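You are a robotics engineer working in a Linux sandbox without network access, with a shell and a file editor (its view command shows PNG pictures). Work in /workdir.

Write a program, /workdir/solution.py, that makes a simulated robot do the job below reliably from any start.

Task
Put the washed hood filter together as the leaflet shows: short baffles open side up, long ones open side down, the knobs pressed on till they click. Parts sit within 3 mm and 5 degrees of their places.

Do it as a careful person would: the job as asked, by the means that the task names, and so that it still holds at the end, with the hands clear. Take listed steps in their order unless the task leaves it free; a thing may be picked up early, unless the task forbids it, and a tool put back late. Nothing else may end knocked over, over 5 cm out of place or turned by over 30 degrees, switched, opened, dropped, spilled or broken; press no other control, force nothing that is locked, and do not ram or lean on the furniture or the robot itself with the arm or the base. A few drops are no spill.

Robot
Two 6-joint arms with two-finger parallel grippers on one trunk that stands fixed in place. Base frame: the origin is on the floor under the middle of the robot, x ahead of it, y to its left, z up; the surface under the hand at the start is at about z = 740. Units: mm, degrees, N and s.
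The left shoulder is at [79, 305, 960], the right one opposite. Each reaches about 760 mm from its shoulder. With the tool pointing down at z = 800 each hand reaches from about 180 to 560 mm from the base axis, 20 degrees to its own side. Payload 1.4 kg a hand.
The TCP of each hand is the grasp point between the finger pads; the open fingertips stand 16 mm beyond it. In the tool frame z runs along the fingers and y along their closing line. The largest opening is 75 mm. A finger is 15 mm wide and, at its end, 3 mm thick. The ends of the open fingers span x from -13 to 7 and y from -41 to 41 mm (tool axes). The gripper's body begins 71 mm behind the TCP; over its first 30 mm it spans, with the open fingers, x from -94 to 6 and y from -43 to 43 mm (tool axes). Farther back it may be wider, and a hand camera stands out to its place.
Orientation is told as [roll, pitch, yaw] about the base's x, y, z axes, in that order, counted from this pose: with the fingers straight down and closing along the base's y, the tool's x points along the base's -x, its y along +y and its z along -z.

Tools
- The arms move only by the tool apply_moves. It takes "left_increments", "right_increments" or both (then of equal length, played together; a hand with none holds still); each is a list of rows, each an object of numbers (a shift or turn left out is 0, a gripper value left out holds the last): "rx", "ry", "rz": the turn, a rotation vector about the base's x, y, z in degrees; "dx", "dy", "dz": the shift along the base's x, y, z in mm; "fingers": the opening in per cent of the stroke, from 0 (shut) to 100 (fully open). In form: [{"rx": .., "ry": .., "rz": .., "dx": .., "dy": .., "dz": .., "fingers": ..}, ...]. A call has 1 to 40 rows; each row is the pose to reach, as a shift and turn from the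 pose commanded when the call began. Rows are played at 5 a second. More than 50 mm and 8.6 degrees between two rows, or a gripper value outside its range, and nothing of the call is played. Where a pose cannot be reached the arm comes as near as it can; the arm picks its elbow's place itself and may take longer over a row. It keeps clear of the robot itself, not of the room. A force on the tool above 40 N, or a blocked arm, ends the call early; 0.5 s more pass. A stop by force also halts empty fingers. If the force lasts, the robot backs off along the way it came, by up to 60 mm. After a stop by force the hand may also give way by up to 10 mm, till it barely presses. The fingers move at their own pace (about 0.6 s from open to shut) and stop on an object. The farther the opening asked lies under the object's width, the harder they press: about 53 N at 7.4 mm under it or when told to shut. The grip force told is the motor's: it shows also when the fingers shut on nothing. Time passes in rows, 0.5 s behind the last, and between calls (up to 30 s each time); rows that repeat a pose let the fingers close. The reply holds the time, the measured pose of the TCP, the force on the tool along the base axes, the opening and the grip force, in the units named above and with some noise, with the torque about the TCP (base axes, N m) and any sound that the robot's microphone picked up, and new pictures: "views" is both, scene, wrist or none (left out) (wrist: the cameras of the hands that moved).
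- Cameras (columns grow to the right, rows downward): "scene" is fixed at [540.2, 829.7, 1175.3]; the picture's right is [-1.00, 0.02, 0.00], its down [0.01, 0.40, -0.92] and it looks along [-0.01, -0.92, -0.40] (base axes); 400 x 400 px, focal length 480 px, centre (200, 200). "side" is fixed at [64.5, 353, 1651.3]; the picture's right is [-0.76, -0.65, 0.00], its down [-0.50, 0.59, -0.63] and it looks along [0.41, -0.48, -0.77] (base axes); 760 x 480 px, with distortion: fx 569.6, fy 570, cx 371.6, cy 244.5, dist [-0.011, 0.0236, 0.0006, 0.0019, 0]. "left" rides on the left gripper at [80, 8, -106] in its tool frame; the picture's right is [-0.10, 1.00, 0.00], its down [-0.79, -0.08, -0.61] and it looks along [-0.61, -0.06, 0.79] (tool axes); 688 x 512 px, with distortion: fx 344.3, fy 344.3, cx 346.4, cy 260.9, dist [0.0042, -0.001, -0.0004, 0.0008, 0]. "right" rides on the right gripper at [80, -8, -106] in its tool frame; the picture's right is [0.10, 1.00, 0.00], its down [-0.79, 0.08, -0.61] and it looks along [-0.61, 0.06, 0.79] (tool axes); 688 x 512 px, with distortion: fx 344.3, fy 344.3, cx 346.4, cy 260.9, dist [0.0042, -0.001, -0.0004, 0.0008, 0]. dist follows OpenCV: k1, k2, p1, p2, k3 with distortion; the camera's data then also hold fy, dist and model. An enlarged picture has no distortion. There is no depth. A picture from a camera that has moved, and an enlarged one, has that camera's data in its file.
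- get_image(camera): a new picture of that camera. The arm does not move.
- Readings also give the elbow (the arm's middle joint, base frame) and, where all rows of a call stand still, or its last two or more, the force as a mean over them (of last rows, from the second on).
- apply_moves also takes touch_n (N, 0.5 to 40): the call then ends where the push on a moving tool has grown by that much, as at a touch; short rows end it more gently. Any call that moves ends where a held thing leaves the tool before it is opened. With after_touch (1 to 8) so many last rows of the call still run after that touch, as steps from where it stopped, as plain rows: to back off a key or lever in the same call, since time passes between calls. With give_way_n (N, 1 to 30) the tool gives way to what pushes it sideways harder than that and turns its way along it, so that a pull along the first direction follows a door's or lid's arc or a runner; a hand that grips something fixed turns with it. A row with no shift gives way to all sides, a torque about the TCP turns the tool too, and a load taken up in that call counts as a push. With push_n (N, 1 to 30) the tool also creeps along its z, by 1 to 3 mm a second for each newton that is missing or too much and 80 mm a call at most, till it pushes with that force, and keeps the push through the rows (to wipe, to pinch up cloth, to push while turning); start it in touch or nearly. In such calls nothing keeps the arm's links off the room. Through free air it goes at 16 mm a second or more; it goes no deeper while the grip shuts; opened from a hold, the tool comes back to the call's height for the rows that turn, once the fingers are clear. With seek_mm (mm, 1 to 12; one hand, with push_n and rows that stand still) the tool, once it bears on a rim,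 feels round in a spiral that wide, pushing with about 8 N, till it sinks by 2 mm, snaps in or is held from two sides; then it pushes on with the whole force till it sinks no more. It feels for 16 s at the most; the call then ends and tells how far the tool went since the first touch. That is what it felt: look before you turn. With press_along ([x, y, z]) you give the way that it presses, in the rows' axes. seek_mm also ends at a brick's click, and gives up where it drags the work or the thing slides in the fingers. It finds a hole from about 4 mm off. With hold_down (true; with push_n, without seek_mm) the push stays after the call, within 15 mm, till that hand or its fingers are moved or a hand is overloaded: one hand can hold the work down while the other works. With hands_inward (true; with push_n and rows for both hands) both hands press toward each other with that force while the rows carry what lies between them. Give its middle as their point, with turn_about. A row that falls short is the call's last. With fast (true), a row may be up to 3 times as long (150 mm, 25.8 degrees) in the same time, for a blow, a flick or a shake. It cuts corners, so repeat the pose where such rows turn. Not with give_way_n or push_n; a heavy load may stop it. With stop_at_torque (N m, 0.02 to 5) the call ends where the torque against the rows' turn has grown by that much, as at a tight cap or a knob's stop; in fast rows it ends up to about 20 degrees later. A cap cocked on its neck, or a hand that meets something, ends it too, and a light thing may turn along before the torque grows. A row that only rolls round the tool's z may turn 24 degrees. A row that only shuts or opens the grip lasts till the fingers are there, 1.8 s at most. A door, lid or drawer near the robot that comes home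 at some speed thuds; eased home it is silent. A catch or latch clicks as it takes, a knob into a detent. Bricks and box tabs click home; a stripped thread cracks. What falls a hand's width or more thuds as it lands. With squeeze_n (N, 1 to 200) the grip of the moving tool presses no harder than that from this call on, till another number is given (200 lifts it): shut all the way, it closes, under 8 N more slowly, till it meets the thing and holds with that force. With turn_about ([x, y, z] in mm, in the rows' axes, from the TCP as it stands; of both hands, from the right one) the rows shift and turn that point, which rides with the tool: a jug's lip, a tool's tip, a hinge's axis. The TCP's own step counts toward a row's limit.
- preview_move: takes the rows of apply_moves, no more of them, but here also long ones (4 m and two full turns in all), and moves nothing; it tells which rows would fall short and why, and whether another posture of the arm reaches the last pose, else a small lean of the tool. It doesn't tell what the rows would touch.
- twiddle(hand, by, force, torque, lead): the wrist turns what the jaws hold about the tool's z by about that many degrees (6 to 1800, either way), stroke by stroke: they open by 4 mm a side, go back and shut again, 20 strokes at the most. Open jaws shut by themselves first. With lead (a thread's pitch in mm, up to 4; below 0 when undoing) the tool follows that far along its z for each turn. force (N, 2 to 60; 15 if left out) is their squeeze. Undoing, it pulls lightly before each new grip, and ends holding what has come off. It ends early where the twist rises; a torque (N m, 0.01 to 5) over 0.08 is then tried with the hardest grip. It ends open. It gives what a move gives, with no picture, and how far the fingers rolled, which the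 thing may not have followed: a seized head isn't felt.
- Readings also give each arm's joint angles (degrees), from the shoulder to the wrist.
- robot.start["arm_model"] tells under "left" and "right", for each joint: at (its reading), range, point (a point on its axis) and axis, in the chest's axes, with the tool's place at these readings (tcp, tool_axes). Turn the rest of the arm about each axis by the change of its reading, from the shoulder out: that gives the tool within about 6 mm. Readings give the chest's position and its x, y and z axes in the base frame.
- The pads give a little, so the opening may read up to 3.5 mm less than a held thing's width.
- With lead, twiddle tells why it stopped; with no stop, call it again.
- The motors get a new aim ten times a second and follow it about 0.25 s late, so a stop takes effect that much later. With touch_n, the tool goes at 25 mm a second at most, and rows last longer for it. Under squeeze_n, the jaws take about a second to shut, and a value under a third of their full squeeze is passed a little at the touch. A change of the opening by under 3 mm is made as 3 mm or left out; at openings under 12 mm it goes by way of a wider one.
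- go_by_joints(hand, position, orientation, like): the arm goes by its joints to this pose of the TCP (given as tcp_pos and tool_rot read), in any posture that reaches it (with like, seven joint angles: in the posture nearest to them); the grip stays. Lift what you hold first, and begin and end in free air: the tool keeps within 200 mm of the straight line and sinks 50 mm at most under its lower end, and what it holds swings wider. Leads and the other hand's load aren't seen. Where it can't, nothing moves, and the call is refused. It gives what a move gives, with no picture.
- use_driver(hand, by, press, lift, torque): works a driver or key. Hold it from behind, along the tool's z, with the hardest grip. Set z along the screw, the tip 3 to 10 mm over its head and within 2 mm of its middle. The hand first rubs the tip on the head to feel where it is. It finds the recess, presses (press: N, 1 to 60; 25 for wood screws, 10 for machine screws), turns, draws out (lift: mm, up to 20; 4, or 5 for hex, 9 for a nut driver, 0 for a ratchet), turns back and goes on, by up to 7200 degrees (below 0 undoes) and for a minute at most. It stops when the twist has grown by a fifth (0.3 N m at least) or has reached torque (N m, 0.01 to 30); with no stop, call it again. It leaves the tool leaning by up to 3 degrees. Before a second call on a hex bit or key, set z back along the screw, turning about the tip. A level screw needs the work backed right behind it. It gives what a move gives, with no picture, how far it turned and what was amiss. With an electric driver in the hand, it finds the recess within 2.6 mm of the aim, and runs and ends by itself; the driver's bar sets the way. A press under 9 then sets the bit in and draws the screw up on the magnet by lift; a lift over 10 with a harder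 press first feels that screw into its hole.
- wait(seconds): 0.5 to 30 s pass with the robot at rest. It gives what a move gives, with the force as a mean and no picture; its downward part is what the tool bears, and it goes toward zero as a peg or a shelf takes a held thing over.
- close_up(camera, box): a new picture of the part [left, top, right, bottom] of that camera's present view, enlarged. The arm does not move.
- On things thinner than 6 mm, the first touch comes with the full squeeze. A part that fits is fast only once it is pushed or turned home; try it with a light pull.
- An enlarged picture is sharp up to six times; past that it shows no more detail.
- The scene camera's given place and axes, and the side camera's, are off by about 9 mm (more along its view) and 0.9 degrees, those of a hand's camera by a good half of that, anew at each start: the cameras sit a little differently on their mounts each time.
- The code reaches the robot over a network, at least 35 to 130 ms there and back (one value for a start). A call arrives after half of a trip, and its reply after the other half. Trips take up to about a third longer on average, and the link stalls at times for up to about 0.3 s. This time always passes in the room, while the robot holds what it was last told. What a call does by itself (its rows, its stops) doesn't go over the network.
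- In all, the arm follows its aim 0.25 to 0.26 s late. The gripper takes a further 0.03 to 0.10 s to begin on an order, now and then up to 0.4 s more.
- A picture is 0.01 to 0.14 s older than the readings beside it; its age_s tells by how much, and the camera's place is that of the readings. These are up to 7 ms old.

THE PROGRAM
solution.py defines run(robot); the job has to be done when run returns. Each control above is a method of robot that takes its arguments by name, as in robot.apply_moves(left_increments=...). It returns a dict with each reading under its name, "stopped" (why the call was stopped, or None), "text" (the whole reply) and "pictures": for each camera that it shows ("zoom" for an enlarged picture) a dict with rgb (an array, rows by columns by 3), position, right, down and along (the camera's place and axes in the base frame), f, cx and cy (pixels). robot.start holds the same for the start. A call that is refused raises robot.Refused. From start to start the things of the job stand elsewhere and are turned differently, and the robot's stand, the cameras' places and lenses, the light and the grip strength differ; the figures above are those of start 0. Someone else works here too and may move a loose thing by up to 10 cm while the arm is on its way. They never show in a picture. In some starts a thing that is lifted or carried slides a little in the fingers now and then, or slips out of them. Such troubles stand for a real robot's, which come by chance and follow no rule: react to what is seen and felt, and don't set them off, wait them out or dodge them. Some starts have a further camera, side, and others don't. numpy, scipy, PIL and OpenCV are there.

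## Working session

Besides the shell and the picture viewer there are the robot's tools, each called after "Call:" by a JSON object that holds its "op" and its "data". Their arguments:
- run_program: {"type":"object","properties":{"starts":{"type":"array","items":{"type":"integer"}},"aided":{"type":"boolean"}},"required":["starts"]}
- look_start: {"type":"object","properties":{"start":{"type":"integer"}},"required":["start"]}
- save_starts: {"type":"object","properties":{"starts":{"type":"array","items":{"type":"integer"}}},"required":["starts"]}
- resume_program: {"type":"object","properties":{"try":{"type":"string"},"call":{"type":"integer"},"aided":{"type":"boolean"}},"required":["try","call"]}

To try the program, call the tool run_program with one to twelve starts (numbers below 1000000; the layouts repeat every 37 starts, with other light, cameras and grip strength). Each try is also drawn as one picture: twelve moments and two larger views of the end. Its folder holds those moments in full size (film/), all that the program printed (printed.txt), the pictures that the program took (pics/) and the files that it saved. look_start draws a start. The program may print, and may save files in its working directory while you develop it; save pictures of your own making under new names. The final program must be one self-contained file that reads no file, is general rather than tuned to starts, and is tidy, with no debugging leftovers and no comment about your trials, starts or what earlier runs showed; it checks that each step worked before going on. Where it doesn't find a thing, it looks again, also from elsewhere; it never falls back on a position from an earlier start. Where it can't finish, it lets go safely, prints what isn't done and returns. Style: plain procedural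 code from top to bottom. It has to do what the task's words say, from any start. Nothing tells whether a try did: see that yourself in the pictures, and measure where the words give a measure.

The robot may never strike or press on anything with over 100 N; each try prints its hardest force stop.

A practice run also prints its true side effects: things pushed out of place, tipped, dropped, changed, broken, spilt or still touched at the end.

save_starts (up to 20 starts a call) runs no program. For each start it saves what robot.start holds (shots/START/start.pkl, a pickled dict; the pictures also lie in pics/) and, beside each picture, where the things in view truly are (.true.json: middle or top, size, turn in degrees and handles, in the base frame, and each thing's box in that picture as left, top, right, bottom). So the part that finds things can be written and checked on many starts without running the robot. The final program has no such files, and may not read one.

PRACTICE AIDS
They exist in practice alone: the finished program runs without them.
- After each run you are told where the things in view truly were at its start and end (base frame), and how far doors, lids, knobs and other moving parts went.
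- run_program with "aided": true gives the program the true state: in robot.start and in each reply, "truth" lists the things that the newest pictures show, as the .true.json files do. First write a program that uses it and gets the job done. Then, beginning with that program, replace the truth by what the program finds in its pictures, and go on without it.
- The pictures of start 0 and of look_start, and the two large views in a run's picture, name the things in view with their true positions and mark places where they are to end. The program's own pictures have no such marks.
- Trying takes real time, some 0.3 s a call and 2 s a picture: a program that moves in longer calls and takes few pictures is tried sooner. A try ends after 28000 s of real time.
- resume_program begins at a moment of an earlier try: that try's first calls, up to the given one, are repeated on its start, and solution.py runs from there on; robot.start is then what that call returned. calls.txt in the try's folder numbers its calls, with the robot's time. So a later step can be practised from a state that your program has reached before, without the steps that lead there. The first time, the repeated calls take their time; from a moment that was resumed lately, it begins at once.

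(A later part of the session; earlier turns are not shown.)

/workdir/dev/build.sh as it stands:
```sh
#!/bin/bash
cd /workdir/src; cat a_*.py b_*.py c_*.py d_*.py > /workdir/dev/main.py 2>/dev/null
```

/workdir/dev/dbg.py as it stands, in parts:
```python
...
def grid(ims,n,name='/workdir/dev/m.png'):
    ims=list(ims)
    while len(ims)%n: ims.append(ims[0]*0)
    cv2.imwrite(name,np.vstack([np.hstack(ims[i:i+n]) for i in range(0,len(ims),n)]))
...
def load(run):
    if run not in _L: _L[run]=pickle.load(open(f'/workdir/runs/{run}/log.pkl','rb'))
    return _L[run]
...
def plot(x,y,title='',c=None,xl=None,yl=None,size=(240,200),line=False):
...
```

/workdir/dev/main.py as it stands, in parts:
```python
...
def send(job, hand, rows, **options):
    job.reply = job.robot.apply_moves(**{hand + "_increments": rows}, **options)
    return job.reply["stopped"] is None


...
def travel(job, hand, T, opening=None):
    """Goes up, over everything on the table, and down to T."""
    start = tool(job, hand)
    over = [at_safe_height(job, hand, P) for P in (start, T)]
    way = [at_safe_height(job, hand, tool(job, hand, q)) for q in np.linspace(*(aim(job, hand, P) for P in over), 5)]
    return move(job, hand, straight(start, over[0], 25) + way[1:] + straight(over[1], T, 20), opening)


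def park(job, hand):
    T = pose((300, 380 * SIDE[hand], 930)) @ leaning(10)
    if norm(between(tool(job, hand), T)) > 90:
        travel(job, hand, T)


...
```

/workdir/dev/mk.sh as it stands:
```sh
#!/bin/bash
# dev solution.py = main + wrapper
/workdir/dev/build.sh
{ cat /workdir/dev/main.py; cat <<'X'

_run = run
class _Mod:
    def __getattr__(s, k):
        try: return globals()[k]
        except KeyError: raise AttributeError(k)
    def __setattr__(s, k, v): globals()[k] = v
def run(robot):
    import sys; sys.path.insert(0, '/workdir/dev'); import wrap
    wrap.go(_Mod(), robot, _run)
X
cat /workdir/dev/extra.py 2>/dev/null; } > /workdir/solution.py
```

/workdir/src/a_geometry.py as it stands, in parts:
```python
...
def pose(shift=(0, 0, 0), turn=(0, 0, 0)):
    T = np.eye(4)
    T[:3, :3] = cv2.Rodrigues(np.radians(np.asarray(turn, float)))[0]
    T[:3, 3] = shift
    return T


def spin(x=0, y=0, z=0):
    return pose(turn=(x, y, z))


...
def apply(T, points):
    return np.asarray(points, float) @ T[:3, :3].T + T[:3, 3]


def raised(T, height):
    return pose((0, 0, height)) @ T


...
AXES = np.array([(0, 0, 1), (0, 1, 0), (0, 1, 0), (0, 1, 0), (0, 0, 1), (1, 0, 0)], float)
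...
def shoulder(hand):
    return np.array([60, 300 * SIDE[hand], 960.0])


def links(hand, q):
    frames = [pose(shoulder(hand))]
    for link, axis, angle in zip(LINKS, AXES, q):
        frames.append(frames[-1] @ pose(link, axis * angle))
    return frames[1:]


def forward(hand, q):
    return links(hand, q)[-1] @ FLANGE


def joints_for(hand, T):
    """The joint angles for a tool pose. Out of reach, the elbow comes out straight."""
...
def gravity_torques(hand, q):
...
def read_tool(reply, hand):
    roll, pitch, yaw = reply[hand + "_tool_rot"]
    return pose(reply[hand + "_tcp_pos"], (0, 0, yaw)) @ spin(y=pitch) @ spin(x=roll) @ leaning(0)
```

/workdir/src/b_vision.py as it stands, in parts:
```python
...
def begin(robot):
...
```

```bash
cd /workdir/runs; sed -n '/FILL short \[0.  0.  3.5/,/FILL short \[ 0.  52/p' 008_start3/trace.txt | cut -c1-130 | head -50;  sed -n '/FILL short \[  0.  104/,$p' 008_start3/trace.txt | cut -c1-130 | sed -n '14,50p'
```

```text
  75 FILL short [0.  0.  3.5] t=116
  75  pick left short3 at [498.3 392.1 744.1] g=[ 30.2 -16.2  21.2] z=[-4.7  0.  -8.8]
  77      #62 l short3 ok 0.71 [-1.5 -1.8 -1.1 -0.1 -0.4  0. ]
  78     settle n=1 [0.8 1.1 0. ]
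  79      #64 l short3 ok 0.74 [ 2.5  0.5  0.3 -0.4  0.3 -0. ]
  82     settle n=3 [-1.  -1.  -0.5]
  83   picked True w=1.0
  83  put left short3 to [ 0.  -0.   3.5] (True,)
  85      #65 l frame0 ok 0.71 [-0.8 -1.6  0.  -0.   0.  -0.2]
  85      #66 l short3* ok 0.57 [ 1.4 -0.5  0.2 -0.4  0.1  0.6]
  88     settle n=3 [ 0.1 -0.3 -1.2]
  89      #67 l frame0 ok 0.67 [ 1.2  0.8  1.  -0.1 -0.1  0.1]
  89      #68 l short3* ok 0.64 [ 1.3 -0.3  0.8 -1.4  0.2  0.2]
  92     settle n=3 [-0.8 -0.8 -1. ]
  93      #69 l frame0 ok 0.68 [ 0.4  0.3 -0.6 -0.1  0.1 -0. ]
  93      #70 l short3* ok 0.74 [ 2.8 -0.6  3.  -0.4  0.2  0.2]
  94     settle n=1 [-0.5  0.5 -0.2]
  95      #71 l frame0 ok 0.68 [ 0.   1.  -0.5  0.   0.   0.2]
  95      #72 l short3* ok 0.75 [ 2.  -0.5  2.3 -0.2  0.3  0.2]
  95    lined True [1.2 0.1 0.6 0.  0.  0.1] sd [0.5 0.2 0.3 0.2 0.2 0.1]
  96    lowered False [-0.8 -0.4  5.8  0.2  0.1  0. ] F=[-4.9, 2.3, 2.2]
  98      #73 l frame0 ok 0.66 [-0.3 -1.6  0.6  0.  -0.1 -0.1]
  98      #74 l short3* ok 0.67 [-0.4  0.  -1.  -0.9  0.   0. ]
 100     settle n=2 [0.4 0.  0.2]
 101      #75 l frame0 ok 0.68 [ 1.   2.   0.  -0.  -0.   0.3]
 101      #76 l short3* ok 0.61 [-0.7 -0.  -0.4  0.   0.1  0.1]
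 104     settle n=3 [ 1.2 -1.2  1.3]
 105      #77 l frame0 ok 0.70 [-0.7 -1.2  0.2  0.  -0.  -0.2]
 105      #78 l short3* ok 0.69 [-0.2 -0.  -0.2  0.2 -0.1  0.1]
 108     settle n=3 [-1.  -0.3 -0.6]
 109      #79 l frame0 ok 0.69 [-0.6 -1.2 -0.9 -0.  -0.  -0.2]
 109      #80 l short3* ok 0.70 [ 3.5 -0.4  3.1  0.1  0.1 -0.1]
 112     settle n=3 [ 0.4 -0.1  0.1]
 113      #81 l frame0 ok 0.69 [-0.  -0.1  0.2  0.  -0.   0. ]
 113      #82 l short3* ok 0.71 [ 2.9 -0.3  2.2  0.1 -0.1 -0.1]
 113    lined True [ 0.  -0.   0.4  0.1  0.1  0. ] sd [0.4 0.2 0.3 0.2 0.2 0.1]
 115    lowered False [-0.1 -1.   2.7 -0.1  0.2  0.1] F=[4.7, -2.6, 2.0]
 117      #83 l frame0 ok 0.65 [ 0.6  0.1  0.3 -0.   0.   0. ]
 117      #84 l short3* ok 0.68 [-1.1  0.1 -0.9 -0.3  0.1  0. ]
 120     settle n=3 [0.5 0.8 0.9]
 121      #85 l frame0 ok 0.67 [ 1.5  1.4  1.2 -0.1 -0.1  0.2]
 121      #86 l short3* ok 0.72 [ 1.2 -0.3  2.1  0.4  0.1  0.1]
 121    lined True [ 1.   0.6  1.1  0.2  0.1 -0. ] sd [0.6 0.2 0.4 0.3 0.3 0.2]
 122    lowered False [ 1.3  0.9  5.2 -0.3 -0.1 -0. ] F=[-9.8, 5.5, 4.4]
 124      #87 l frame0 ok 0.65 [ 0.3  0.5 -0.3 -0.1  0.1 -0. ]
 124      #88 l short3* ok 0.74 [ 1.2 -0.3  1.9 -0.   0.4 -0. ]
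 127     settle n=3 [0.3 0.2 0.7]
 128      #89 l frame0 ok 0.70 [-0.8  0.5 -0.8  0.1  0.   0. ]
 128      #90 l short3* ok 0.74 [ 0.5 -0.3  0.5  0.2  0.3  0.2]
 128    lined True [-0.7 -0.   1.5  0.4  0.2  0.2] sd [0.6 0.2 0.4 0.3 0.3 0.2]
 192      #124 l short5 ok 0.76 [-0.2 -0.3 -0.  -0.3 -0.  -0.1]
 194     settle n=2 [ 0.  -0.7 -1. ]
 195   picked True w=1.0
 195  put left short5 to [ -0.  104.1   3.5] (True,)
 197      #125 l frame0 ok 0.67 [ 1.   0.4  0.5 -0.1  0.1 -0. ]
 197      #126 l short5* ok 0.65 [-0.1 -0.3 -0.5  3.5 -1.1 -0. ]
 199     settle n=2 [-0.5 -0.1  0.2]
 200      #127 l frame0 ok 0.67 [-0.2  1.  -0.5  0.1  0.2  0.1]
 200      #128 l short5* ok 0.67 [ 0.  -0.2  0.8  1.6  0.4  0.4]
 200    lined True [ 0.5  1.1  0.8  1.1 -0.  -0. ] sd [0.6 0.2 0.6 0.4 0.4 0.2]
 201    lowered False [-0.6  0.9  9.4 -0.1  0.5 -0.4] F=[-10.5, 2.7, 3.9]
 203      #129 l frame0 ok 0.64 [ 1.5  1.7  0.6  0.  -0.   0.3]
 203      #130 l short5* ok 0.69 [-0.3 -0.1  0.9  1.4  0.8  0.3]
 206     settle n=3 [ 0.4 -0.1  0.5]
 207      #131 l frame0 ok 0.66 [-1.5 -2.  -0.7  0.   0.1 -0.3]
 207      #132 l short5* ok 0.63 [0.3 0.  0.1 0.3 0.1 0.1]
 209     settle n=2 [0.4 0.4 0.7]
 210      #133 l frame0 ok 0.66 [-0.  -0.2 -0.  -0.   0.1  0. ]
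 210      #134 l short5* ok 0.64 [0.2 0.  0.1 0.3 0.1 0.1]
 210    lined True [-0.4 -0.6  0.7  0.   0.1  0.1] sd [0.5 0.2 0.5 0.3 0.3 0.1]
 211    lowered False [0.4 0.1 9.5 0.1 0.1 0.1] F=[-0.9, 0.7, 4.4]
 213      #135 l frame0 ok 0.64 [ 0.5  2.2 -0.3  0.1  0.   0.2]
 213      #136 l short5* ok 0.67 [-0.2 -0.2  0.5  0.5  0.4  0.2]
 216     settle n=3 [ 0.2 -1.3  1.1]
 217      #137 l frame0 ok 0.65 [-0.4 -1.9  0.9 -0.1 -0.1 -0.2]
 217      #138 l short5* ok 0.65 [ 2.7 -1.2  3.2  0.2 -0.1 -0.1]
 217    lined True [ 0.4 -0.8  1.6  0.2 -0.2 -0.2] sd [0.6 0.2 0.5 0.4 0.4 0.1]
 218    lowered False [-0.1 -1.3  9.6 -0.4  0.   0.1] F=[-1.1, -0.3, 2.8]
 220      #139 l frame0 ok 0.63 [ 0.2 -0.1  0.4 -0.  -0.   0. ]
 220      #140 l short5* ok 0.70 [-1.5  0.6  0.1 -0.1  2.6 -0.1]
 222     settle n=2 [-0.   0.5  0.5]
 223      #141 l frame0 ok 0.63 [ 0.9  2.4 -0.3  0.1  0.   0.2]
 223      #142 l short5* ok 0.68 [ 2.2 -1.3  3.5  0.   0.1  0. ]
 225     settle n=2 [0.5 0.2 0.1]
 226      #143 l frame0 ok 0.67 [-0.3 -0.6 -0.3 -0.1  0.1 -0. ]
 226      #144 l short5* ok 0.67 [ 2.5 -1.   2.9 -0.4 -0.3 -0.2]
 226    lined True [-0.2 -1.1  0.9 -0.2 -0.1  0.2] sd [0.5 0.2 0.5 0.3 0.3 0.1]
```

```bash
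cd /workdir/dev; python - <<'E'
from dbg import *
np.set_printoptions(precision=1)
def seq(run,a,b,hand='left'):
    L=load(run); prev=None
    for n in range(a,b):
        name,kw,r=L['calls'][n]
        if name!='apply_moves' or hand+'_increments' not in kw: continue
        T=m.read_tool(r,hand); q=m.joints_for(hand,T); row=kw[hand+'_increments'][-1]
        if prev is not None:
            G=prev.copy(); G[:3,3]+=[row.get(k,0) for k in('dx','dy','dz')]; G[:3,:3]=m.spin(*[row.get(k,0) for k in('rx','ry','rz')])[:3,:3]@G[:3,:3]
            print(n,len(kw[hand+'_increments']),'dz %.1f'%row.get('dz',0),'dt %.1f'%(r['t']-tp),'want',m.joints_for(hand,G)-qp,'got',q-qp,'F',r[hand+'_wrist_force'])
        else: print(q)
        prev,qp,tp=T,q,r['t']
seq('008_start6',38,70)
seq('008_start2',34,42)
E
```

```text
[-42.2  57.  -23.6  27.5  22.6 -38.2]
39 1 dz -0.9 dt 0.9 want [ 0.   0.2 -0.3  0.3  0.2 -0.3] got [ 0.1 -0.  -0.1  0.1 -0.1 -0. ] F [-2.1, 2.2, -0.9]
41 5 dz -23.5 dt 2.1 want [-0.2  2.4  1.  -3.1  0.3 -0.1] got [-0.2  1.7 -0.5 -3.   1.  -0.4] F [-2.5, 2.3, 1.5]
42 2 dz 14.8 dt 1.0 want [ 0.4 -2.3  0.1  3.6 -1.2  0.6] got [ 0.4 -1.   0.2  2.6 -0.9  0.5] F [-6.5, 6.4, 0.5]
44 1 dz 3.2 dt 1.3 want [-0.3 -0.6  0.3  0.3 -0.  -0.7] got [-0.3 -0.3  0.2  1.7 -0.1 -0.3] F [7.0, -6.5, -0.8]
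45 1 dz 4.8 dt 0.9 want [ 0.4 -0.4  0.2 -1.4  0.4 -0.2] got [ 0.3 -0.4  1.1 -1.3 -0.1 -0.1] F [2.8, -3.1, -0.3]
46 1 dz 4.7 dt 0.8 want [-0.3  0.2 -1.1 -0.   0.2 -0.1] got [-0.1  0.  -1.   0.3 -0.  -0.4] F [-1.8, 1.9, -1.5]
48 5 dz -29.7 dt 2.1 want [-0.1  2.8  1.6 -3.8  0.3  0.7] got [-0.2  1.9  1.1 -3.3  0.4  0.1] F [-4.4, 3.7, 1.9]
49 1 dz -3.7 dt 0.8 want [-0.   0.4  0.1 -0.5  0.  -0. ] got [-0.   0.   0.2 -0.3  0.2  0. ] F [-1.4, 0.2, 1.5]
50 2 dz 27.7 dt 1.1 want [ 0.4 -2.7 -1.4  3.3 -0.7  0.3] got [ 0.2 -1.  -0.6  1.9 -0.5  0.6] F [6.1, -6.0, -3.4]
52 1 dz 7.4 dt 1.2 want [ 0.1 -1.1  0.4  0.6  0.2 -0.6] got [ 0.2 -1.7  0.4  0.5 -0.  -0.3] F [6.8, -7.3, -2.0]
53 1 dz -8.0 dt 0.9 want [-0.3  1.1 -0.5  0.1  0.2 -0.1] got [-0.1  0.4 -0.1  0.3  0.  -0.2] F [2.4, -2.5, -0.2]
54 1 dz 0.7 dt 0.8 want [-0.   0.  -0.1 -0.3  0.   0.4] got [-0.1  0.4 -0.6  0.1  0.1  0.1] F [-2.4, 2.4, -0.6]
56 5 dz -23.1 dt 2.1 want [-0.1  2.   1.7 -3.4  0.   0. ] got [-0.1  0.8  1.1 -3.8  0.8  0.2] F [2.7, -2.8, 2.1]
57 2 dz 16.4 dt 1.0 want [ 0.3 -1.8 -1.   4.  -1.1 -0.4] got [ 0.2 -0.5 -0.2  3.  -0.9 -0.2] F [0.7, -0.8, -0.3]
59 1 dz 7.1 dt 1.5 want [-0.3 -0.4 -0.8  1.   0.5  0.5] got [-0.2 -0.  -0.8  1.5  0.   0.3] F [4.3, -4.1, -0.9]
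60 1 dz 4.6 dt 0.8 want [ 0.2 -0.4 -0.  -0.5  0.1 -0.4] got [ 0.2 -0.3  0.1  0.  -0.   0. ] F [4.7, -4.7, -3.1]
61 1 dz 2.4 dt 0.8 want [-0.2 -0.1 -0.1 -0.3  0.1 -0.1] got [-0.1 -0.1 -0.1 -0.  -0.1 -0.3] F [-5.3, 5.0, -1.6]
63 1 dz 0.8 dt 1.5 want [-0.1 -0.  -0.  -0.2  0.2  0.4] got [-0.1 -0.1 -0.1 -0.2  0.   0. ] F [2.1, -1.5, -1.4]
64 1 dz -1.8 dt 0.8 want [ 0.   0.2  0.  -0.1  0.1  0.1] got [-0.   0.  -0.1  0.   0.1  0.1] F [-2.1, 2.6, -0.5]
65 1 dz -3.4 dt 0.8 want [ 0.   0.2  0.4 -0.1  0.1 -0. ] got [ 0.1 -0.1  0.6 -0.8 -0.1  0.1] F [2.7, -2.7, -0.4]
67 5 dz -25.8 dt 2.2 want [-0.1  2.8  0.6 -2.7  0.3 -0.3] got [-0.1  2.2  0.3 -2.   0.2 -0.1] F [0.6, -0.4, -0.1]
68 1 dz -2.2 dt 0.8 want [-0.   0.2  0.1 -0.3  0.  -0. ] got [-0.   0.2  0.1 -0.4 -0.   0. ] F [0.7, -0.8, 0.5]
69 2 dz 0.0 dt 1.3 want [0. 0. 0. 0. 0. 0.] got [ 0. -0.  0. -0. -0.  0.] F [0.1, -0.5, 0.4]
[-35.7  60.4 -34.2  43.8  11.1 -28.9]
36 5 dz -23.2 dt 2.0 want [ 0.   1.8  2.  -3.7 -0.1 -0.1] got [ 0.   0.6  0.9 -4.   0.   0. ] F [0.9, -0.9, 3.2]
37 2 dz 15.4 dt 1.2 want [ 0.  -1.4 -1.3  4.3 -0.3 -0.1] got [ 0.  -0.5 -0.4  3.1 -0.2 -0.2] F [-7.7, 6.1, 0.4]
39 4 dz -27.9 dt 1.8 want [-0.3  2.6  1.2 -2.6  0.8 -0. ] got [-0.3  0.9  0.1 -1.5  0.8  0.1] F [-6.5, 4.9, 7.0]
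40 2 dz 17.9 dt 1.0 want [ 0.4 -1.6 -1.2  2.9 -0.7 -0.1] got [ 0.3 -0.2 -0.4  2.2 -0.4 -0. ] F [3.0, -2.0, -1.6]
```

View /workdir/runs/008_start10/film.png

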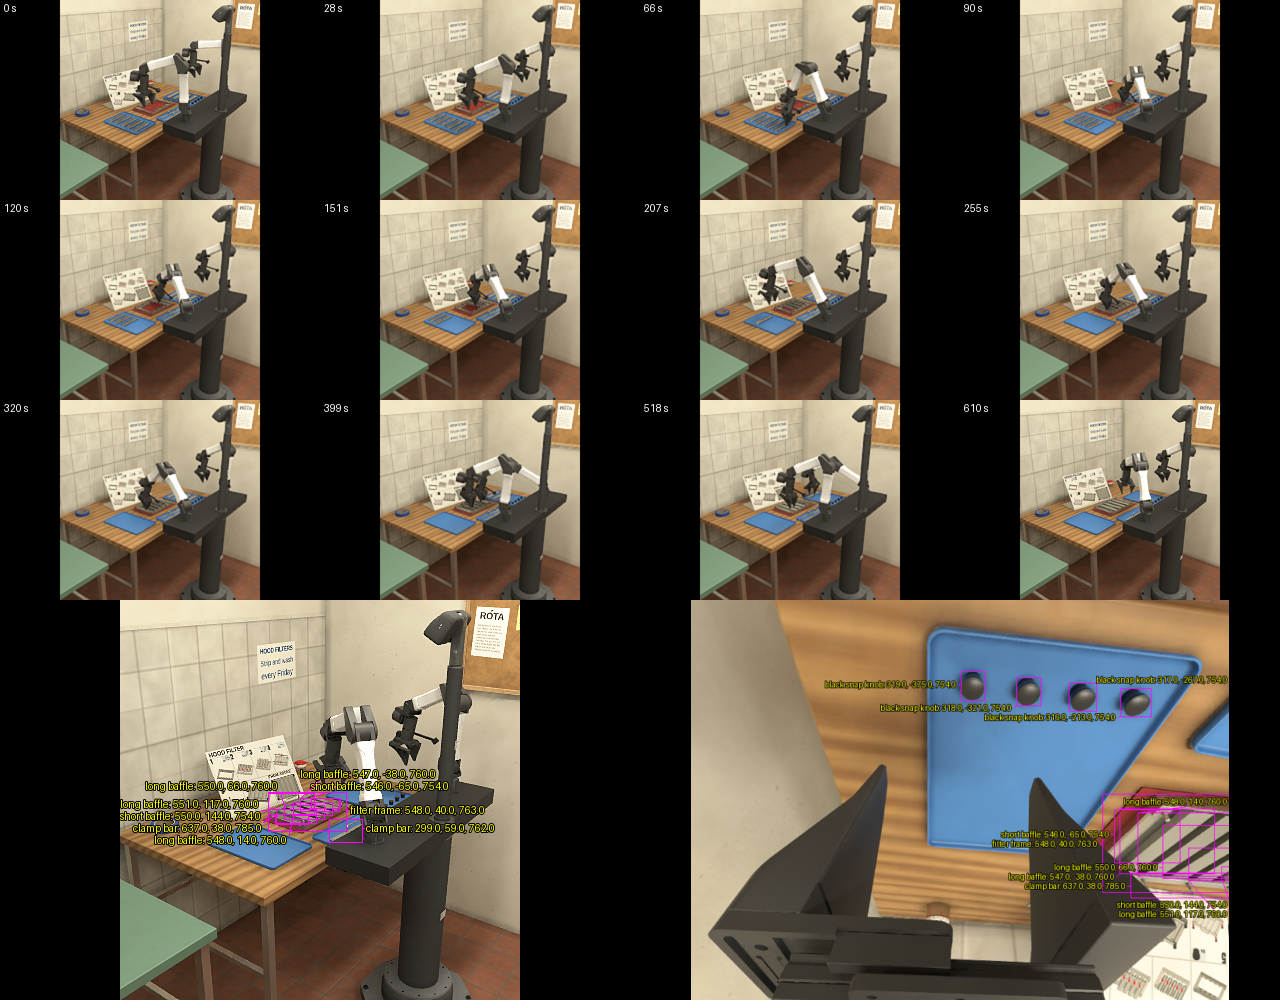

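```bash
cd /workdir/dev; cat > lag.py <<'E'
from dbg import *
np.set_printoptions(precision=2)
def series(run,hand):
    L=load(run); C=m.read_tool(L['calls'][0][2],hand); out=[]; qp=m.joints_for(hand,C); cp=qp
    for n,(name,kw,r) in enumerate(L['calls']):
        if name!='apply_moves' or hand+'_increments' not in kw: continue
        if r['stopped'] or 'push_n' in kw: break
        rows=kw[hand+'_increments']; cs=[]
        for row in rows:
            G=C.copy(); G[:3,3]+=[row.get(k,0) for k in('dx','dy','dz')]; G[:3,:3]=m.spin(*[row.get(k,0) for k in('rx','ry','rz')])[:3,:3]@G[:3,:3]; cs.append(m.joints_for(hand,G))
        C=G; T=m.read_tool(r,hand); q=m.joints_for(hand,T); c=cs[-1]
        out.append(dict(n=n,c=c,q=q,dq=q-qp,dc=c-cp,lag=c-q,tau=m.gravity_torques(hand,q),F=np.array(r[hand+'_wrist_force']),M=np.array(r[hand+'_moment']),T=T,C=C,rows=len(rows),t=r['t'],cs=cs)); qp=q; cp=c
    return out
if __name__=='__main__':
    S=series('008_start6','left')
    for s in S:
        if 30<s['n']<70:
            fr=m.links('left',s['q']); tq=[ (fr[j][:3,:3]@m.AXES[j])@(np.cross((s['T'][:3,3]-fr[j][:3,3])/1000,s['F'])+s['M']) for j in range(6)]
            print(s['n'],s['rows'],'dc',s['dc'][1:4],'lag',s['lag'][1:5],'tq',np.array(tq)[1:5],'cart',s['C'][:3,3]-s['T'][:3,3])
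E
python lag.py
```

```text
31 26 dc [ 38.63 -79.63  24.33] lag [ 0.36  0.17 -0.91  0.04] tq [-0.4  -0.68 -0.47  0.01] cart [ 0.66 -1.9  -3.11]
33 2 dc [ 0.43  2.68 -4.81] lag [ 0.31 -0.09 -0.56 -0.19] tq [-0.83 -2.4  -1.88 -0.34] cart [ 2.48  0.23 -1.76]
34 1 dc [-0.2  -0.18  0.24] lag [-0.01 -0.26 -0.3  -0.07] tq [ 1.01  1.75  1.24 -0.04] cart [ 2.5  -1.    1.96]
35 1 dc [-0.62 -0.17  0.08] lag [-0.63 -0.16 -0.7  -0.06] tq [1.77 3.41 2.49 0.22] cart [ 4.06 -3.62  7.96]
37 1 dc [-0.25  0.4  -0.44] lag [-0.41 -0.48 -0.09 -0.12] tq [ 0.96  0.14 -0.22 -0.28] cart [ 3.94 -1.54  6.72]
38 1 dc [ 0.74 -0.6   0.62] lag [ 0.17 -0.98  0.36 -0.04] tq [1.48 2.29 1.52 0.09] cart [ 3.43 -1.08  3.38]
39 1 dc [ 0.21 -0.26  0.32] lag [ 0.41 -1.19  0.57  0.29] tq [0.97 1.21 0.74 0.  ] cart [ 3.25 -0.76  2.1 ]
41 5 dc [ 2.35  1.07 -3.15] lag [ 1.08  0.41  0.44 -0.35] tq [-0.34  0.47  0.52  0.13] cart [ -5.62   4.66 -13.6 ]
42 2 dc [-2.33  0.28  3.52] lag [-0.24  0.48  1.35 -0.57] tq [1.23 2.63 1.97 0.25] cart [-5.95  4.13 -2.7 ]
44 1 dc [-0.56  0.3   0.26] lag [-0.54  0.63 -0.07 -0.5 ] tq [-1.2  -2.74 -2.11 -0.22] cart [-1.47  0.34  1.4 ]
45 1 dc [-0.37  0.18 -1.43] lag [-0.47 -0.28 -0.19  0.01] tq [-0.4  -1.07 -0.77 -0.19] cart [ 3.8  -1.36  6.28]
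46 1 dc [ 0.2  -1.13 -0.04] lag [-0.29 -0.43 -0.56  0.25] tq [1.27 1.31 0.74 0.05] cart [ 4.08 -3.39  6.19]
48 5 dc [ 2.73  1.71 -3.85] lag [ 0.59  0.22 -1.12  0.15] tq [-0.04  1.18  1.07  0.17] cart [ 1.54  0.43 -5.11]
49 1 dc [ 0.41  0.12 -0.53] lag [ 0.99  0.18 -1.38 -0.07] tq [-0.66 -0.16  0.08 -0.01] cart [ 1.33  0.18 -8.35]
50 2 dc [-2.79 -1.13  3.2 ] lag [-0.82 -0.35 -0.08 -0.22] tq [ 0.34 -1.63 -1.65 -0.33] cart [ 4.78 -1.26  9.77]
52 1 dc [-1.09  0.38  0.66] lag [-0.24 -0.37  0.07  0.07] tq [-0.43 -2.33 -1.96 -0.35] cart [ 2.83 -0.3   4.29]
53 1 dc [ 1.11 -0.47  0.12] lag [ 0.43 -0.71 -0.08  0.26] tq [-0.34 -0.89 -0.64 -0.07] cart [ 2.12 -1.95  0.21]
54 1 dc [ 0.01 -0.07 -0.26] lag [ 0.07 -0.21 -0.46  0.23] tq [0.84 1.2  0.76 0.07] cart [ 2.18 -1.28  1.32]
56 5 dc [ 1.95  1.74 -3.42] lag [ 1.25  0.47 -0.03 -0.54] tq [-1.88 -1.95 -1.1  -0.09] cart [ -5.47   3.44 -14.88]
57 2 dc [-1.93 -0.8   3.83] lag [-0.23 -0.12  0.81 -0.75] tq [-0.09 -0.3  -0.28  0.02] cart [-1.94  0.47  1.17]
59 1 dc [-0.4  -0.81  1.04] lag [-0.61 -0.08  0.38 -0.29] tq [-0.51 -1.56 -1.26 -0.14] cart [-0.16 -1.24  5.54]
60 1 dc [-0.38 -0.03 -0.51] lag [-0.7  -0.23 -0.15 -0.17] tq [ 0.53 -1.11 -1.27 -0.19] cart [ 2.3  -3.51  8.12]
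61 1 dc [-0.11 -0.13 -0.31] lag [-0.68 -0.26 -0.44  0.06] tq [2.02 2.72 1.72 0.12] cart [ 2.98 -4.41  8.7 ]
63 1 dc [-0.01 -0.05 -0.22] lag [-0.61 -0.24 -0.44  0.2 ] tq [ 0.38 -0.3  -0.42 -0.09] cart [ 3.09 -3.3   7.91]
64 1 dc [ 0.19  0.03 -0.07] lag [-0.43 -0.09 -0.55  0.24] tq [0.8  1.17 0.77 0.09] cart [ 2.61 -2.59  5.57]
65 1 dc [ 0.15  0.37 -0.09] lag [-0.2  -0.36  0.13  0.41] tq [-0.36 -1.   -0.76 -0.14] cart [ 1.27 -1.36  3.99]
67 5 dc [ 2.76  0.69 -2.77] lag [ 0.37  0.07 -0.66  0.44] tq [-0.03 -0.15 -0.1  -0.02] cart [ 0.41 -0.95 -2.63]
68 1 dc [ 0.23  0.08 -0.32] lag [ 0.44  0.04 -0.56  0.44] tq [-0.39 -0.43 -0.21 -0.09] cart [ 0.2  -0.48 -3.34]
69 2 dc [0. 0. 0.] lag [ 0.46  0.01 -0.54  0.45] tq [-0.24 -0.21 -0.08 -0.03] cart [ 0.2  -0.58 -3.34]
```

```bash
cd /workdir/dev; cat > lag2.py <<'E'
from lag import *
ims=[]
D={(r,h):series(r,h) for r,h in [('008_start3','left'),('008_start10','left'),('008_start6','left'),('008_start10','right')]}
pickle.dump(D,open('/tmp/D.pkl','wb'))
for k,S in D.items():
    print(k,len(S))
    for j in range(5):
        # direction of the last real motion
        x=[];y=[];c=[]
        for s in S:
            last=s['cs'][-1][j]-(s['cs'][max(0,len(s['cs'])-5)][j] if len(s['cs'])>5 else s['c'][j]-s['dc'][j])
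            if abs(last)>1.0 and abs(s['dq'][j])>0.5: x.append(abs(s['tau'][j]) if j else np.hypot(*(s['T'][:2,3]-m.shoulder(k[1])[:2]))); y.append(s['lag'][j]); c.append(np.sign(last))
        ims.append(plot(x,y,f'{k[0][4:]} {k[1][0]} j{j} {min(x):.1f}-{max(x):.1f}',c,yl=(-1.5,1.5)))
grid(ims,5)
E
python lag2.py
```

```text
('008_start3', 'left') 276
('008_start10', 'left') 245
('008_start6', 'left') 86
('008_start10', 'right') 91
```

View /workdir/dev/m.png

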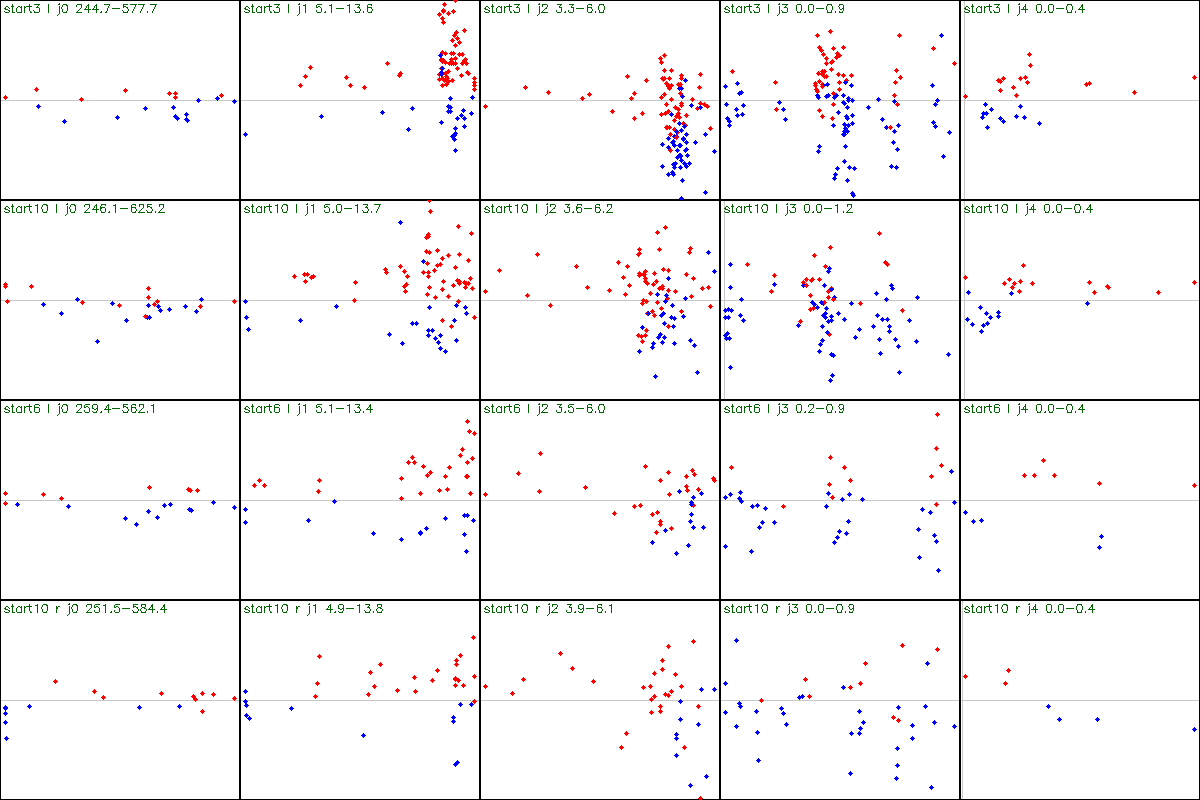

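```bash
cd /workdir/dev; cat > lag3.py <<'E'
from lag import *
for run in ('008_start3','008_start6','008_start10'):
    L=load(run); out=[]; last=None; M={}
    for n,(name,kw,r) in enumerate(L['calls']):
        if name in('apply_moves','start'): last=r
        for h,p in (r.get('pictures') or {}).items():
            if h not in m.HANDS: continue
            c=m.apply(m.inv(m.read_tool(last,h)),p['position']); M.setdefault(h,c)
            out.append(m.norm(c-M[h]))
    print(run,np.percentile(out,[50,90,99,100]))
D=pickle.load(open('/tmp/D.pkl','rb'))
# play model in Cartesian terms
def sim(S,a,b):
    p=np.zeros(6); prev=S[0]['c']-S[0]['dc']; res=[]
    for s in S:
        for c in s['cs']:
            w=a+b*np.abs(s['tau']); p=np.clip(p+c-prev,-w,w); prev=c
        res.append(p.copy())
    return np.array(res)
from scipy.optimize import least_squares
for k,S in D.items():
    J=np.array([[ (m.forward(k[1],s['q']+0.1*np.eye(6)[j])[:3,3]-m.forward(k[1],s['q'])[:3,3])/0.1 for j in range(6)] for s in S])
    lag=np.array([s['lag'] for s in S])
    def f(x):
        r=lag-sim(S,x[:6],np.r_[0,x[6:8],0,0,0])-x[8:14]
        return np.r_[np.einsum('nj,njk->nk',r,J).ravel(),r.ravel()*1.5]
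    o=least_squares(f,np.r_[.1,.2,.1,.1,.1,.1,.01,.01,np.zeros(6)],loss='soft_l1',diff_step=.05,max_nfev=15)
    r=f(o.x)[:3*len(S)].reshape(-1,3); print(k,o.x,'\n   cart mad',np.median(abs(r),0),'p90',np.percentile(abs(r),90,axis=0))
    print('   worst',[(S[i]['n'],S[i]['rows'],int(r[i,2])) for i in np.argsort(-abs(r[:,2]))[:10]])
E
python lag3.py
```

```text
008_start3 [0.61 1.28 2.8  2.88]
008_start6 [0.61 1.46 2.11 2.83]
008_start10 [0.69 1.39 2.44 2.78]
('008_start3', 'left') [ 0.13 -0.04  0.67  0.38  0.19  0.14  0.04 -0.06 -0.05  0.03 -0.32 -0.01 -0.01 -0.1 ] 
   cart mad [0.88 0.47 1.29] p90 [2.14 1.2  5.41]
   worst [(263, 1, -21), (238, 1, -21), (264, 2, -21), (239, 2, -21), (385, 1, -17), (386, 2, -17), (335, 2, -16), (357, 1, -15), (334, 1, -15), (237, 1, -15)]
('008_start10', 'left') [ 0.12  0.03  0.71  0.24  0.16  0.23  0.03 -0.08 -0.07 -0.06 -0.09 -0.16 -0.01  0.02] 
   cart mad [1.18 0.65 1.34] p90 [ 3.27  2.02 10.62]
   worst [(474, 6, -57), (472, 18, -57), (476, 6, -56), (469, 5, -54), (466, 4, -47), (468, 2, -47), (467, 1, -46), (463, 1, -30), (462, 5, -29), (220, 1, -22)]
('008_start6', 'left') [ 0.14  0.04  0.82  0.34  0.21  0.23  0.03 -0.1   0.   -0.01 -0.22 -0.06  0.01  0.  ] 
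   cart mad [1.1  0.61 0.96] p90 [2.28 1.54 3.26]
   worst [(56, 5, -11), (41, 5, -10), (42, 2, -6), (57, 2, -5), (49, 1, -4), (38, 1, 3), (39, 1, 3), (123, 1, 3), (50, 2, 3), (34, 1, 3)]
('008_start10', 'right') [ 0.11 -0.25  1.35  0.23  0.15  0.21  0.06 -0.2  -0.03 -0.12 -0.21 -0.14  0.01  0.03] 
   cart mad [0.86 0.49 1.08] p90 [2.01 1.24 2.83]
   worst [(384, 4, -8), (387, 1, -6), (388, 1, -6), (385, 1, -5), (355, 2, 4), (400, 20, 4), (402, 3, -3), (414, 1, 3), (389, 1, -3), (376, 2, 2)]
```

```bash
cd /workdir/dev; cat > lag4.py <<'E'
from lag import *
L=load('008_start6'); last=None; M={}; k=0
for n,(name,kw,r) in enumerate(L['calls']):
    if name in('apply_moves','start'): prev,last,lk=last,r,kw
    for h,p in (r.get('pictures') or {}).items():
        if h!='left': continue
        C=m.pose(p['position']); C[:3,:3]=np.c_[p['right'],p['down'],p['along']]
        u,_,v=np.linalg.svd(C[:3,:3]); C[:3,:3]=u@v
        T=m.read_tool(last,h); M.setdefault(h,m.inv(T)@C); T2=C@m.inv(M[h])
        if n==0: print({k:v for k,v in p.items() if k!='rgb'}); continue
        if 24<n<75:
            row=lk['left_increments'][-1]
            print(n,len(lk['left_increments']),'move',np.array([row.get(k,0) for k in('dx','dy','dz')]).round(0),'creep',T2[:3,3]-T[:3,3],'dq',m.joints_for(h,T2)-m.joints_for(h,T),p.get('age_s'))
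E
python lag4.py
```

```text
{'position': array([ 215.2,  419.8, 1066.3]), 'right': array([0.1 , 1.  , 0.02]), 'down': array([ 0.79, -0.09,  0.61]), 'along': array([ 0.61, -0.05, -0.79]), 'f': 344.3, 'cx': 346.4, 'cy': 260.9, 'fy': 344.3, 'dist': array([ 0., -0., -0.,  0.,  0.]), 'model': 'radial', 'age_s': 0.092}
25 19 move [  12.   13. -120.] creep [ 1.41  0.47 -0.52] dq [ 0.13  0.24 -0.14 -0.31 -0.12  0.11] 0.09
27 4 move [ -4.   1. -32.] creep [ 1.31  0.42 -0.22] dq [ 0.08  0.17 -0.15 -0.23 -0.06  0.14] 0.105
32 26 move [ 183. -451.   41.] creep [-0.65 -0.03 -0.17] dq [-0.05 -0.08  0.19 -0.06  0.01 -0.05] 0.107
36 1 move [ 1. -3.  7.] creep [-0.15 -0.79  0.49] dq [-0.06 -0.02 -0.05 -0.01 -0.04  0.  ] 0.106
40 1 move [ 0.  1. -1.] creep [-0.82 -0.15 -0.03] dq [-0.08 -0.07  0.12  0.05  0.06 -0.12] 0.117
43 2 move [-6.  6. 15.] creep [-2.94  1.12 -0.59] dq [-0.1  -0.08  0.02  0.81 -0.05 -0.05] 0.096
47 1 move [ 3. -6.  5.] creep [-0.55 -0.2  -0.08] dq [-0.06 -0.02  0.04  0.04  0.04 -0.09] 0.094
51 2 move [ 3. -0. 28.] creep [-0.11  0.08  0.44] dq [ 0.02 -0.07  0.02  0.07 -0.05 -0.08] 0.09
55 1 move [ 1. -1.  1.] creep [-0.44 -0.07  0.01] dq [-0.02 -0.03  0.03  0.06 -0.05 -0.  ] 0.109
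58 2 move [-3.  2. 16.] creep [-0.75  0.48 -0.37] dq [-0.    0.06 -0.15  0.39 -0.03 -0.07] 0.107
62 1 move [ 0. -3.  2.] creep [-0.69 -0.54 -0.13] dq [-0.08 -0.05  0.12 -0.08 -0.04 -0.01] 0.109
66 1 move [-1.  2. -3.] creep [-0.75 -0.25 -0.2 ] dq [-0.07 -0.04  0.1   0.01  0.03 -0.11] 0.091
71 5 move [ 3. -0. 54.] creep [-0.41 -0.1  -0.05] dq [-0.03  0.03 -0.08  0.16 -0.   -0.04] 0.108
73 22 move [-129.  449.   -7.] creep [1.21 0.45 0.15] dq [ 0.08  0.2  -0.33  0.11 -0.11 -0.02] 0.118
```

```bash
cd /workdir; cp dev/extra.py dev/extra_search.py; cat > dev/extra.py <<'E'
def _run(robot):
    job=begin(robot); h='left'
    T=raised(forward(h,np.array([-42.2,57,-23.6,27.5,22.6,-38.2])),45)
    park(job,'right'); travel(job,h,T,20)
    def go(dz,n,hold=0):
        rows=[{'dz':dz*(i+1)/n} for i in range(n)]+[{'dz':dz}]*hold
        send(job,h,rows)
    for n,hold in ((5,0),(5,0),(5,2),(5,2),(12,0),(12,0),(1,0),(1,0)):
        for dz in (-23.,23.):
            go(dz,n,hold); job.reply=robot.wait(seconds=0.5); job.reply=robot.wait(seconds=1.0)
    for i in range(8): go(-3.,1)
    for i in range(8): go(3.,1)
    for i in range(6): go(0.,1)
    for i in range(10): go(-0.3,1)
E
dev/mk.sh
```

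```text
(no output)
```

Call:
{"op": "run_program", "data": {"starts": [6], "aided": true}}

```text
start 6: the program ran to its end; ended at 109 s after 82 calls; force stops 0; side effects: none; picture: runs/009_start6/film.png
truly, at the start (base frame, mm): filter frame middle [531.0, 44.0, 763.0], turned -87.0 degrees; short baffle middle [336.0, 425.0, 750.0], turned -5.0 degrees; short baffle middle [400.0, 422.0, 750.0], turned -7.0 degrees; short baffle middle [462.0, 411.0, 750.0], turned -5.0 degrees; short baffle middle [525.0, 409.0, 750.0], turned -7.0 degrees; short baffle middle [587.0, 398.0, 750.0], turned -5.0 degrees; long baffle middle [370.0, -307.0, 750.0], turned -4.0 degrees; long baffle middle [433.0, -306.0, 750.0], turned -2.0 degrees; long baffle middle [496.0, -313.0, 750.0], turned -4.0 degrees; long baffle middle [559.0, -312.0, 750.0], turned -2.0 degrees; clamp bar middle [317.0, 57.0, 762.0], turned -89.0 degrees; clamp bar middle [365.0, 58.0, 762.0], turned -89.0 degrees; black snap knob middle [311.0, -221.0, 754.0], turned -93.0 degrees; black snap knob middle [308.0, -275.0, 754.0], turned -93.0 degrees; black snap knob middle [306.0, -329.0, 754.0], turned -93.0 degrees; black snap knob middle [303.0, -383.0, 754.0], turned -93.0 degrees
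truly, at the end (base frame, mm): filter frame middle [531.0, 44.0, 763.0], turned -87.0 degrees; short baffle middle [336.0, 425.0, 750.0], turned -5.0 degrees; short baffle middle [400.0, 422.0, 750.0], turned -7.0 degrees; short baffle middle [462.0, 411.0, 750.0], turned -5.0 degrees; short baffle middle [525.0, 409.0, 750.0], turned -7.0 degrees; short baffle middle [587.0, 398.0, 750.0], turned -5.0 degrees; long baffle middle [370.0, -307.0, 750.0], turned -4.0 degrees; long baffle middle [433.0, -306.0, 750.0], turned -2.0 degrees; long baffle middle [496.0, -313.0, 750.0], turned -4.0 degrees; long baffle middle [559.0, -312.0, 750.0], turned -2.0 degrees; clamp bar middle [317.0, 57.0, 762.0], turned -89.0 degrees; clamp bar middle [365.0, 58.0, 762.0], turned -89.0 degrees; black snap knob middle [311.0, -221.0, 754.0], turned -93.0 degrees; black snap knob middle [308.0, -275.0, 754.0], turned -93.0 degrees; black snap knob middle [306.0, -329.0, 754.0], turned -93.0 degrees; black snap knob middle [303.0, -383.0, 754.0], turned -93.0 degrees
res  calls 82 real 116 in calls 116 cpu 1
```

```bash
cd /workdir/dev; cat > lag5.py <<'E'
from dbg import *
np.set_printoptions(precision=1,floatmode='fixed')
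L=load('009_start6'); C=m.read_tool(L['calls'][0][2],'left'); o=''
for n,(name,kw,r) in enumerate(L['calls']):
    T=m.read_tool(r,'left')
    if 'left_increments' in kw:
        row=kw['left_increments'][-1]; C[:3,3]+=[row.get(k,0) for k in('dx','dy','dz')]; C[:3,:3]=m.spin(*[row.get(k,0) for k in('rx','ry','rz')])[:3,:3]@C[:3,:3]
        o+=f"\n{n} {len(kw['left_increments'])} dz{row['dz']:.1f} "
    d=T[:3,3]-C[:3,3]; u=np.array([.74,-.67,0])
    o+=f" | r{d@u:.1f} z{d[2]:.1f} {(m.joints_for('left',C)-m.joints_for('left',T))[1:4]}"
print(o)
E
python lag5.py
```

```text
 | r0.0 z0.0 [0.0 0.0 0.0] | r0.1 z-0.1 [ 0.1 -0.1  0.1]
2 22 dz-125.3  | r0.4 z3.3 [ 0.5 -0.3  0.2]
3 5 dz-23.0  | r1.2 z3.8 [ 0.4  0.1 -0.0] | r1.2 z3.9 [ 0.4  0.1 -0.0] | r1.2 z3.8 [ 0.4  0.1 -0.0]
6 5 dz23.0  | r-2.9 z-6.2 [-0.0 -1.2  0.8] | r-2.9 z-6.4 [-0.1 -1.2  0.8] | r-2.8 z-6.3 [ 0.0 -1.3  1.0]
9 5 dz-23.0  | r1.0 z4.6 [ 0.6 -0.2  0.1] | r1.0 z4.5 [ 0.6 -0.2  0.2] | r0.9 z4.4 [ 0.6 -0.3  0.2]
12 5 dz23.0  | r-1.7 z-6.2 [-0.3 -0.6  0.6] | r-1.7 z-6.0 [-0.3 -0.7  0.6] | r-1.7 z-5.9 [-0.3 -0.7  0.6]
15 7 dz-23.0  | r0.8 z4.0 [ 0.6 -0.3  0.2] | r0.8 z3.9 [ 0.6 -0.3  0.2] | r0.8 z3.8 [ 0.6 -0.3  0.3]
18 7 dz23.0  | r-2.8 z-7.4 [-0.2 -1.1  0.8] | r-2.4 z-6.3 [-0.1 -1.1  0.9] | r-2.1 z-6.0 [-0.1 -1.0  0.8]
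21 7 dz-23.0  | r0.5 z2.9 [ 0.6 -0.6  0.5] | r0.4 z2.9 [ 0.6 -0.6  0.5] | r0.4 z2.8 [ 0.6 -0.6  0.5]
24 7 dz23.0  | r-1.9 z-7.0 [-0.3 -0.9  0.8] | r-1.8 z-6.9 [-0.3 -0.9  0.8] | r-1.8 z-6.7 [-0.3 -0.8  0.8]
27 12 dz-23.0  | r1.0 z4.8 [ 0.7 -0.4  0.3] | r0.8 z3.7 [ 0.6 -0.3  0.3] | r0.7 z3.6 [ 0.6 -0.4  0.3]
30 12 dz23.0  | r-1.9 z-7.6 [-0.5 -0.7  0.7] | r-1.9 z-7.3 [-0.3 -0.9  0.9] | r-1.8 z-7.2 [-0.3 -0.9  0.9]
33 12 dz-23.0  | r1.0 z4.4 [ 0.5  0.0 -0.1] | r0.7 z3.1 [ 0.4 -0.2  0.1] | r0.7 z3.0 [ 0.4 -0.2  0.1]
36 12 dz23.0  | r-2.2 z-6.8 [-0.2 -1.1  0.9] | r-1.9 z-6.2 [-0.3 -0.8  0.6] | r-1.7 z-6.1 [-0.3 -0.7  0.6]
39 1 dz-23.0  | r3.1 z5.8 [0.5 0.2 0.2] | r1.8 z4.2 [ 0.4 -0.0  0.2] | r1.8 z4.1 [ 0.4 -0.0  0.2]
42 1 dz23.0  | r-1.9 z-9.5 [-0.8 -0.5  0.6] | r-1.8 z-9.7 [-0.8 -0.5  0.6] | r-1.8 z-9.5 [-0.8 -0.4  0.5]
45 1 dz-23.0  | r3.4 z7.0 [0.6 0.2 0.3] | r2.5 z5.8 [0.5 0.1 0.2] | r2.3 z5.7 [0.5 0.1 0.1]
48 1 dz23.0  | r-2.8 z-9.7 [-0.7 -0.7  0.6] | r-2.8 z-9.7 [-0.7 -0.7  0.5] | r-2.8 z-9.6 [-0.7 -0.7  0.5]
51 1 dz-3.0  | r-1.6 z-5.1 [-0.4 -0.4  0.3]
52 1 dz-3.0  | r-0.9 z-1.9 [-0.0 -0.4  0.3]
53 1 dz-3.0  | r-0.4 z0.5 [ 0.1 -0.1 -0.0]
54 1 dz-3.0  | r0.7 z2.8 [ 0.4 -0.1  0.1]
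55 1 dz-3.0  | r0.0 z3.2 [ 0.5 -0.3  0.1]
56 1 dz-3.0  | r0.5 z4.4 [ 0.7 -0.6  0.4]
57 1 dz-3.0  | r0.1 z3.2 [ 0.4 -0.2 -0.0]
58 1 dz-3.0  | r1.0 z4.3 [ 0.6 -0.3  0.3]
59 1 dz3.0  | r0.6 z1.6 [ 0.4 -0.5  0.6]
60 1 dz3.0  | r-0.3 z-0.8 [ 0.2 -0.6  0.6]
61 1 dz3.0  | r-0.2 z-2.6 [-0.1 -0.5  0.6]
62 1 dz3.0  | r-1.6 z-6.1 [-0.3 -0.7  0.7]
63 1 dz3.0  | r-0.8 z-5.6 [-0.4 -0.4  0.6]
64 1 dz3.0  | r-2.3 z-6.7 [-0.3 -0.9  0.7]
65 1 dz3.0  | r-1.6 z-5.8 [-0.3 -0.6  0.5]
66 1 dz3.0  | r-1.9 z-6.4 [-0.3 -0.8  0.7]
67 1 dz0.0  | r-1.9 z-6.5 [-0.3 -0.9  0.8]
68 1 dz0.0  | r-1.9 z-6.4 [-0.3 -0.8  0.7]
69 1 dz0.0  | r-1.8 z-6.4 [-0.2 -1.0  0.9]
70 1 dz0.0  | r-1.8 z-6.3 [-0.3 -0.9  0.8]
71 1 dz0.0  | r-1.8 z-6.3 [-0.3 -0.9  0.8]
72 1 dz0.0  | r-1.7 z-6.2 [-0.3 -0.9  0.8]
73 1 dz-0.3  | r-1.7 z-5.9 [-0.2 -0.8  0.7]
74 1 dz-0.3  | r-1.7 z-5.5 [-0.1 -0.9  0.8]
75 1 dz-0.3  | r-0.9 z-4.1 [-0.1 -0.7  0.7]
76 1 dz-0.3  | r-0.9 z-3.7 [-0.1 -0.6  0.6]
77 1 dz-0.3  | r-0.8 z-3.3 [-0.1 -0.5  0.5]
78 1 dz-0.3  | r-0.8 z-3.1 [-0.1 -0.5  0.5]
79 1 dz-0.3  | r-0.8 z-2.7 [-0.1 -0.5  0.4]
80 1 dz-0.3  | r-0.8 z-2.6 [-0.1 -0.4  0.4]
81 1 dz-0.3  | r-0.8 z-2.2 [-0.0 -0.4  0.3]
82 1 dz-0.3  | r-0.7 z-1.9 [-0.0 -0.3  0.2]
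```

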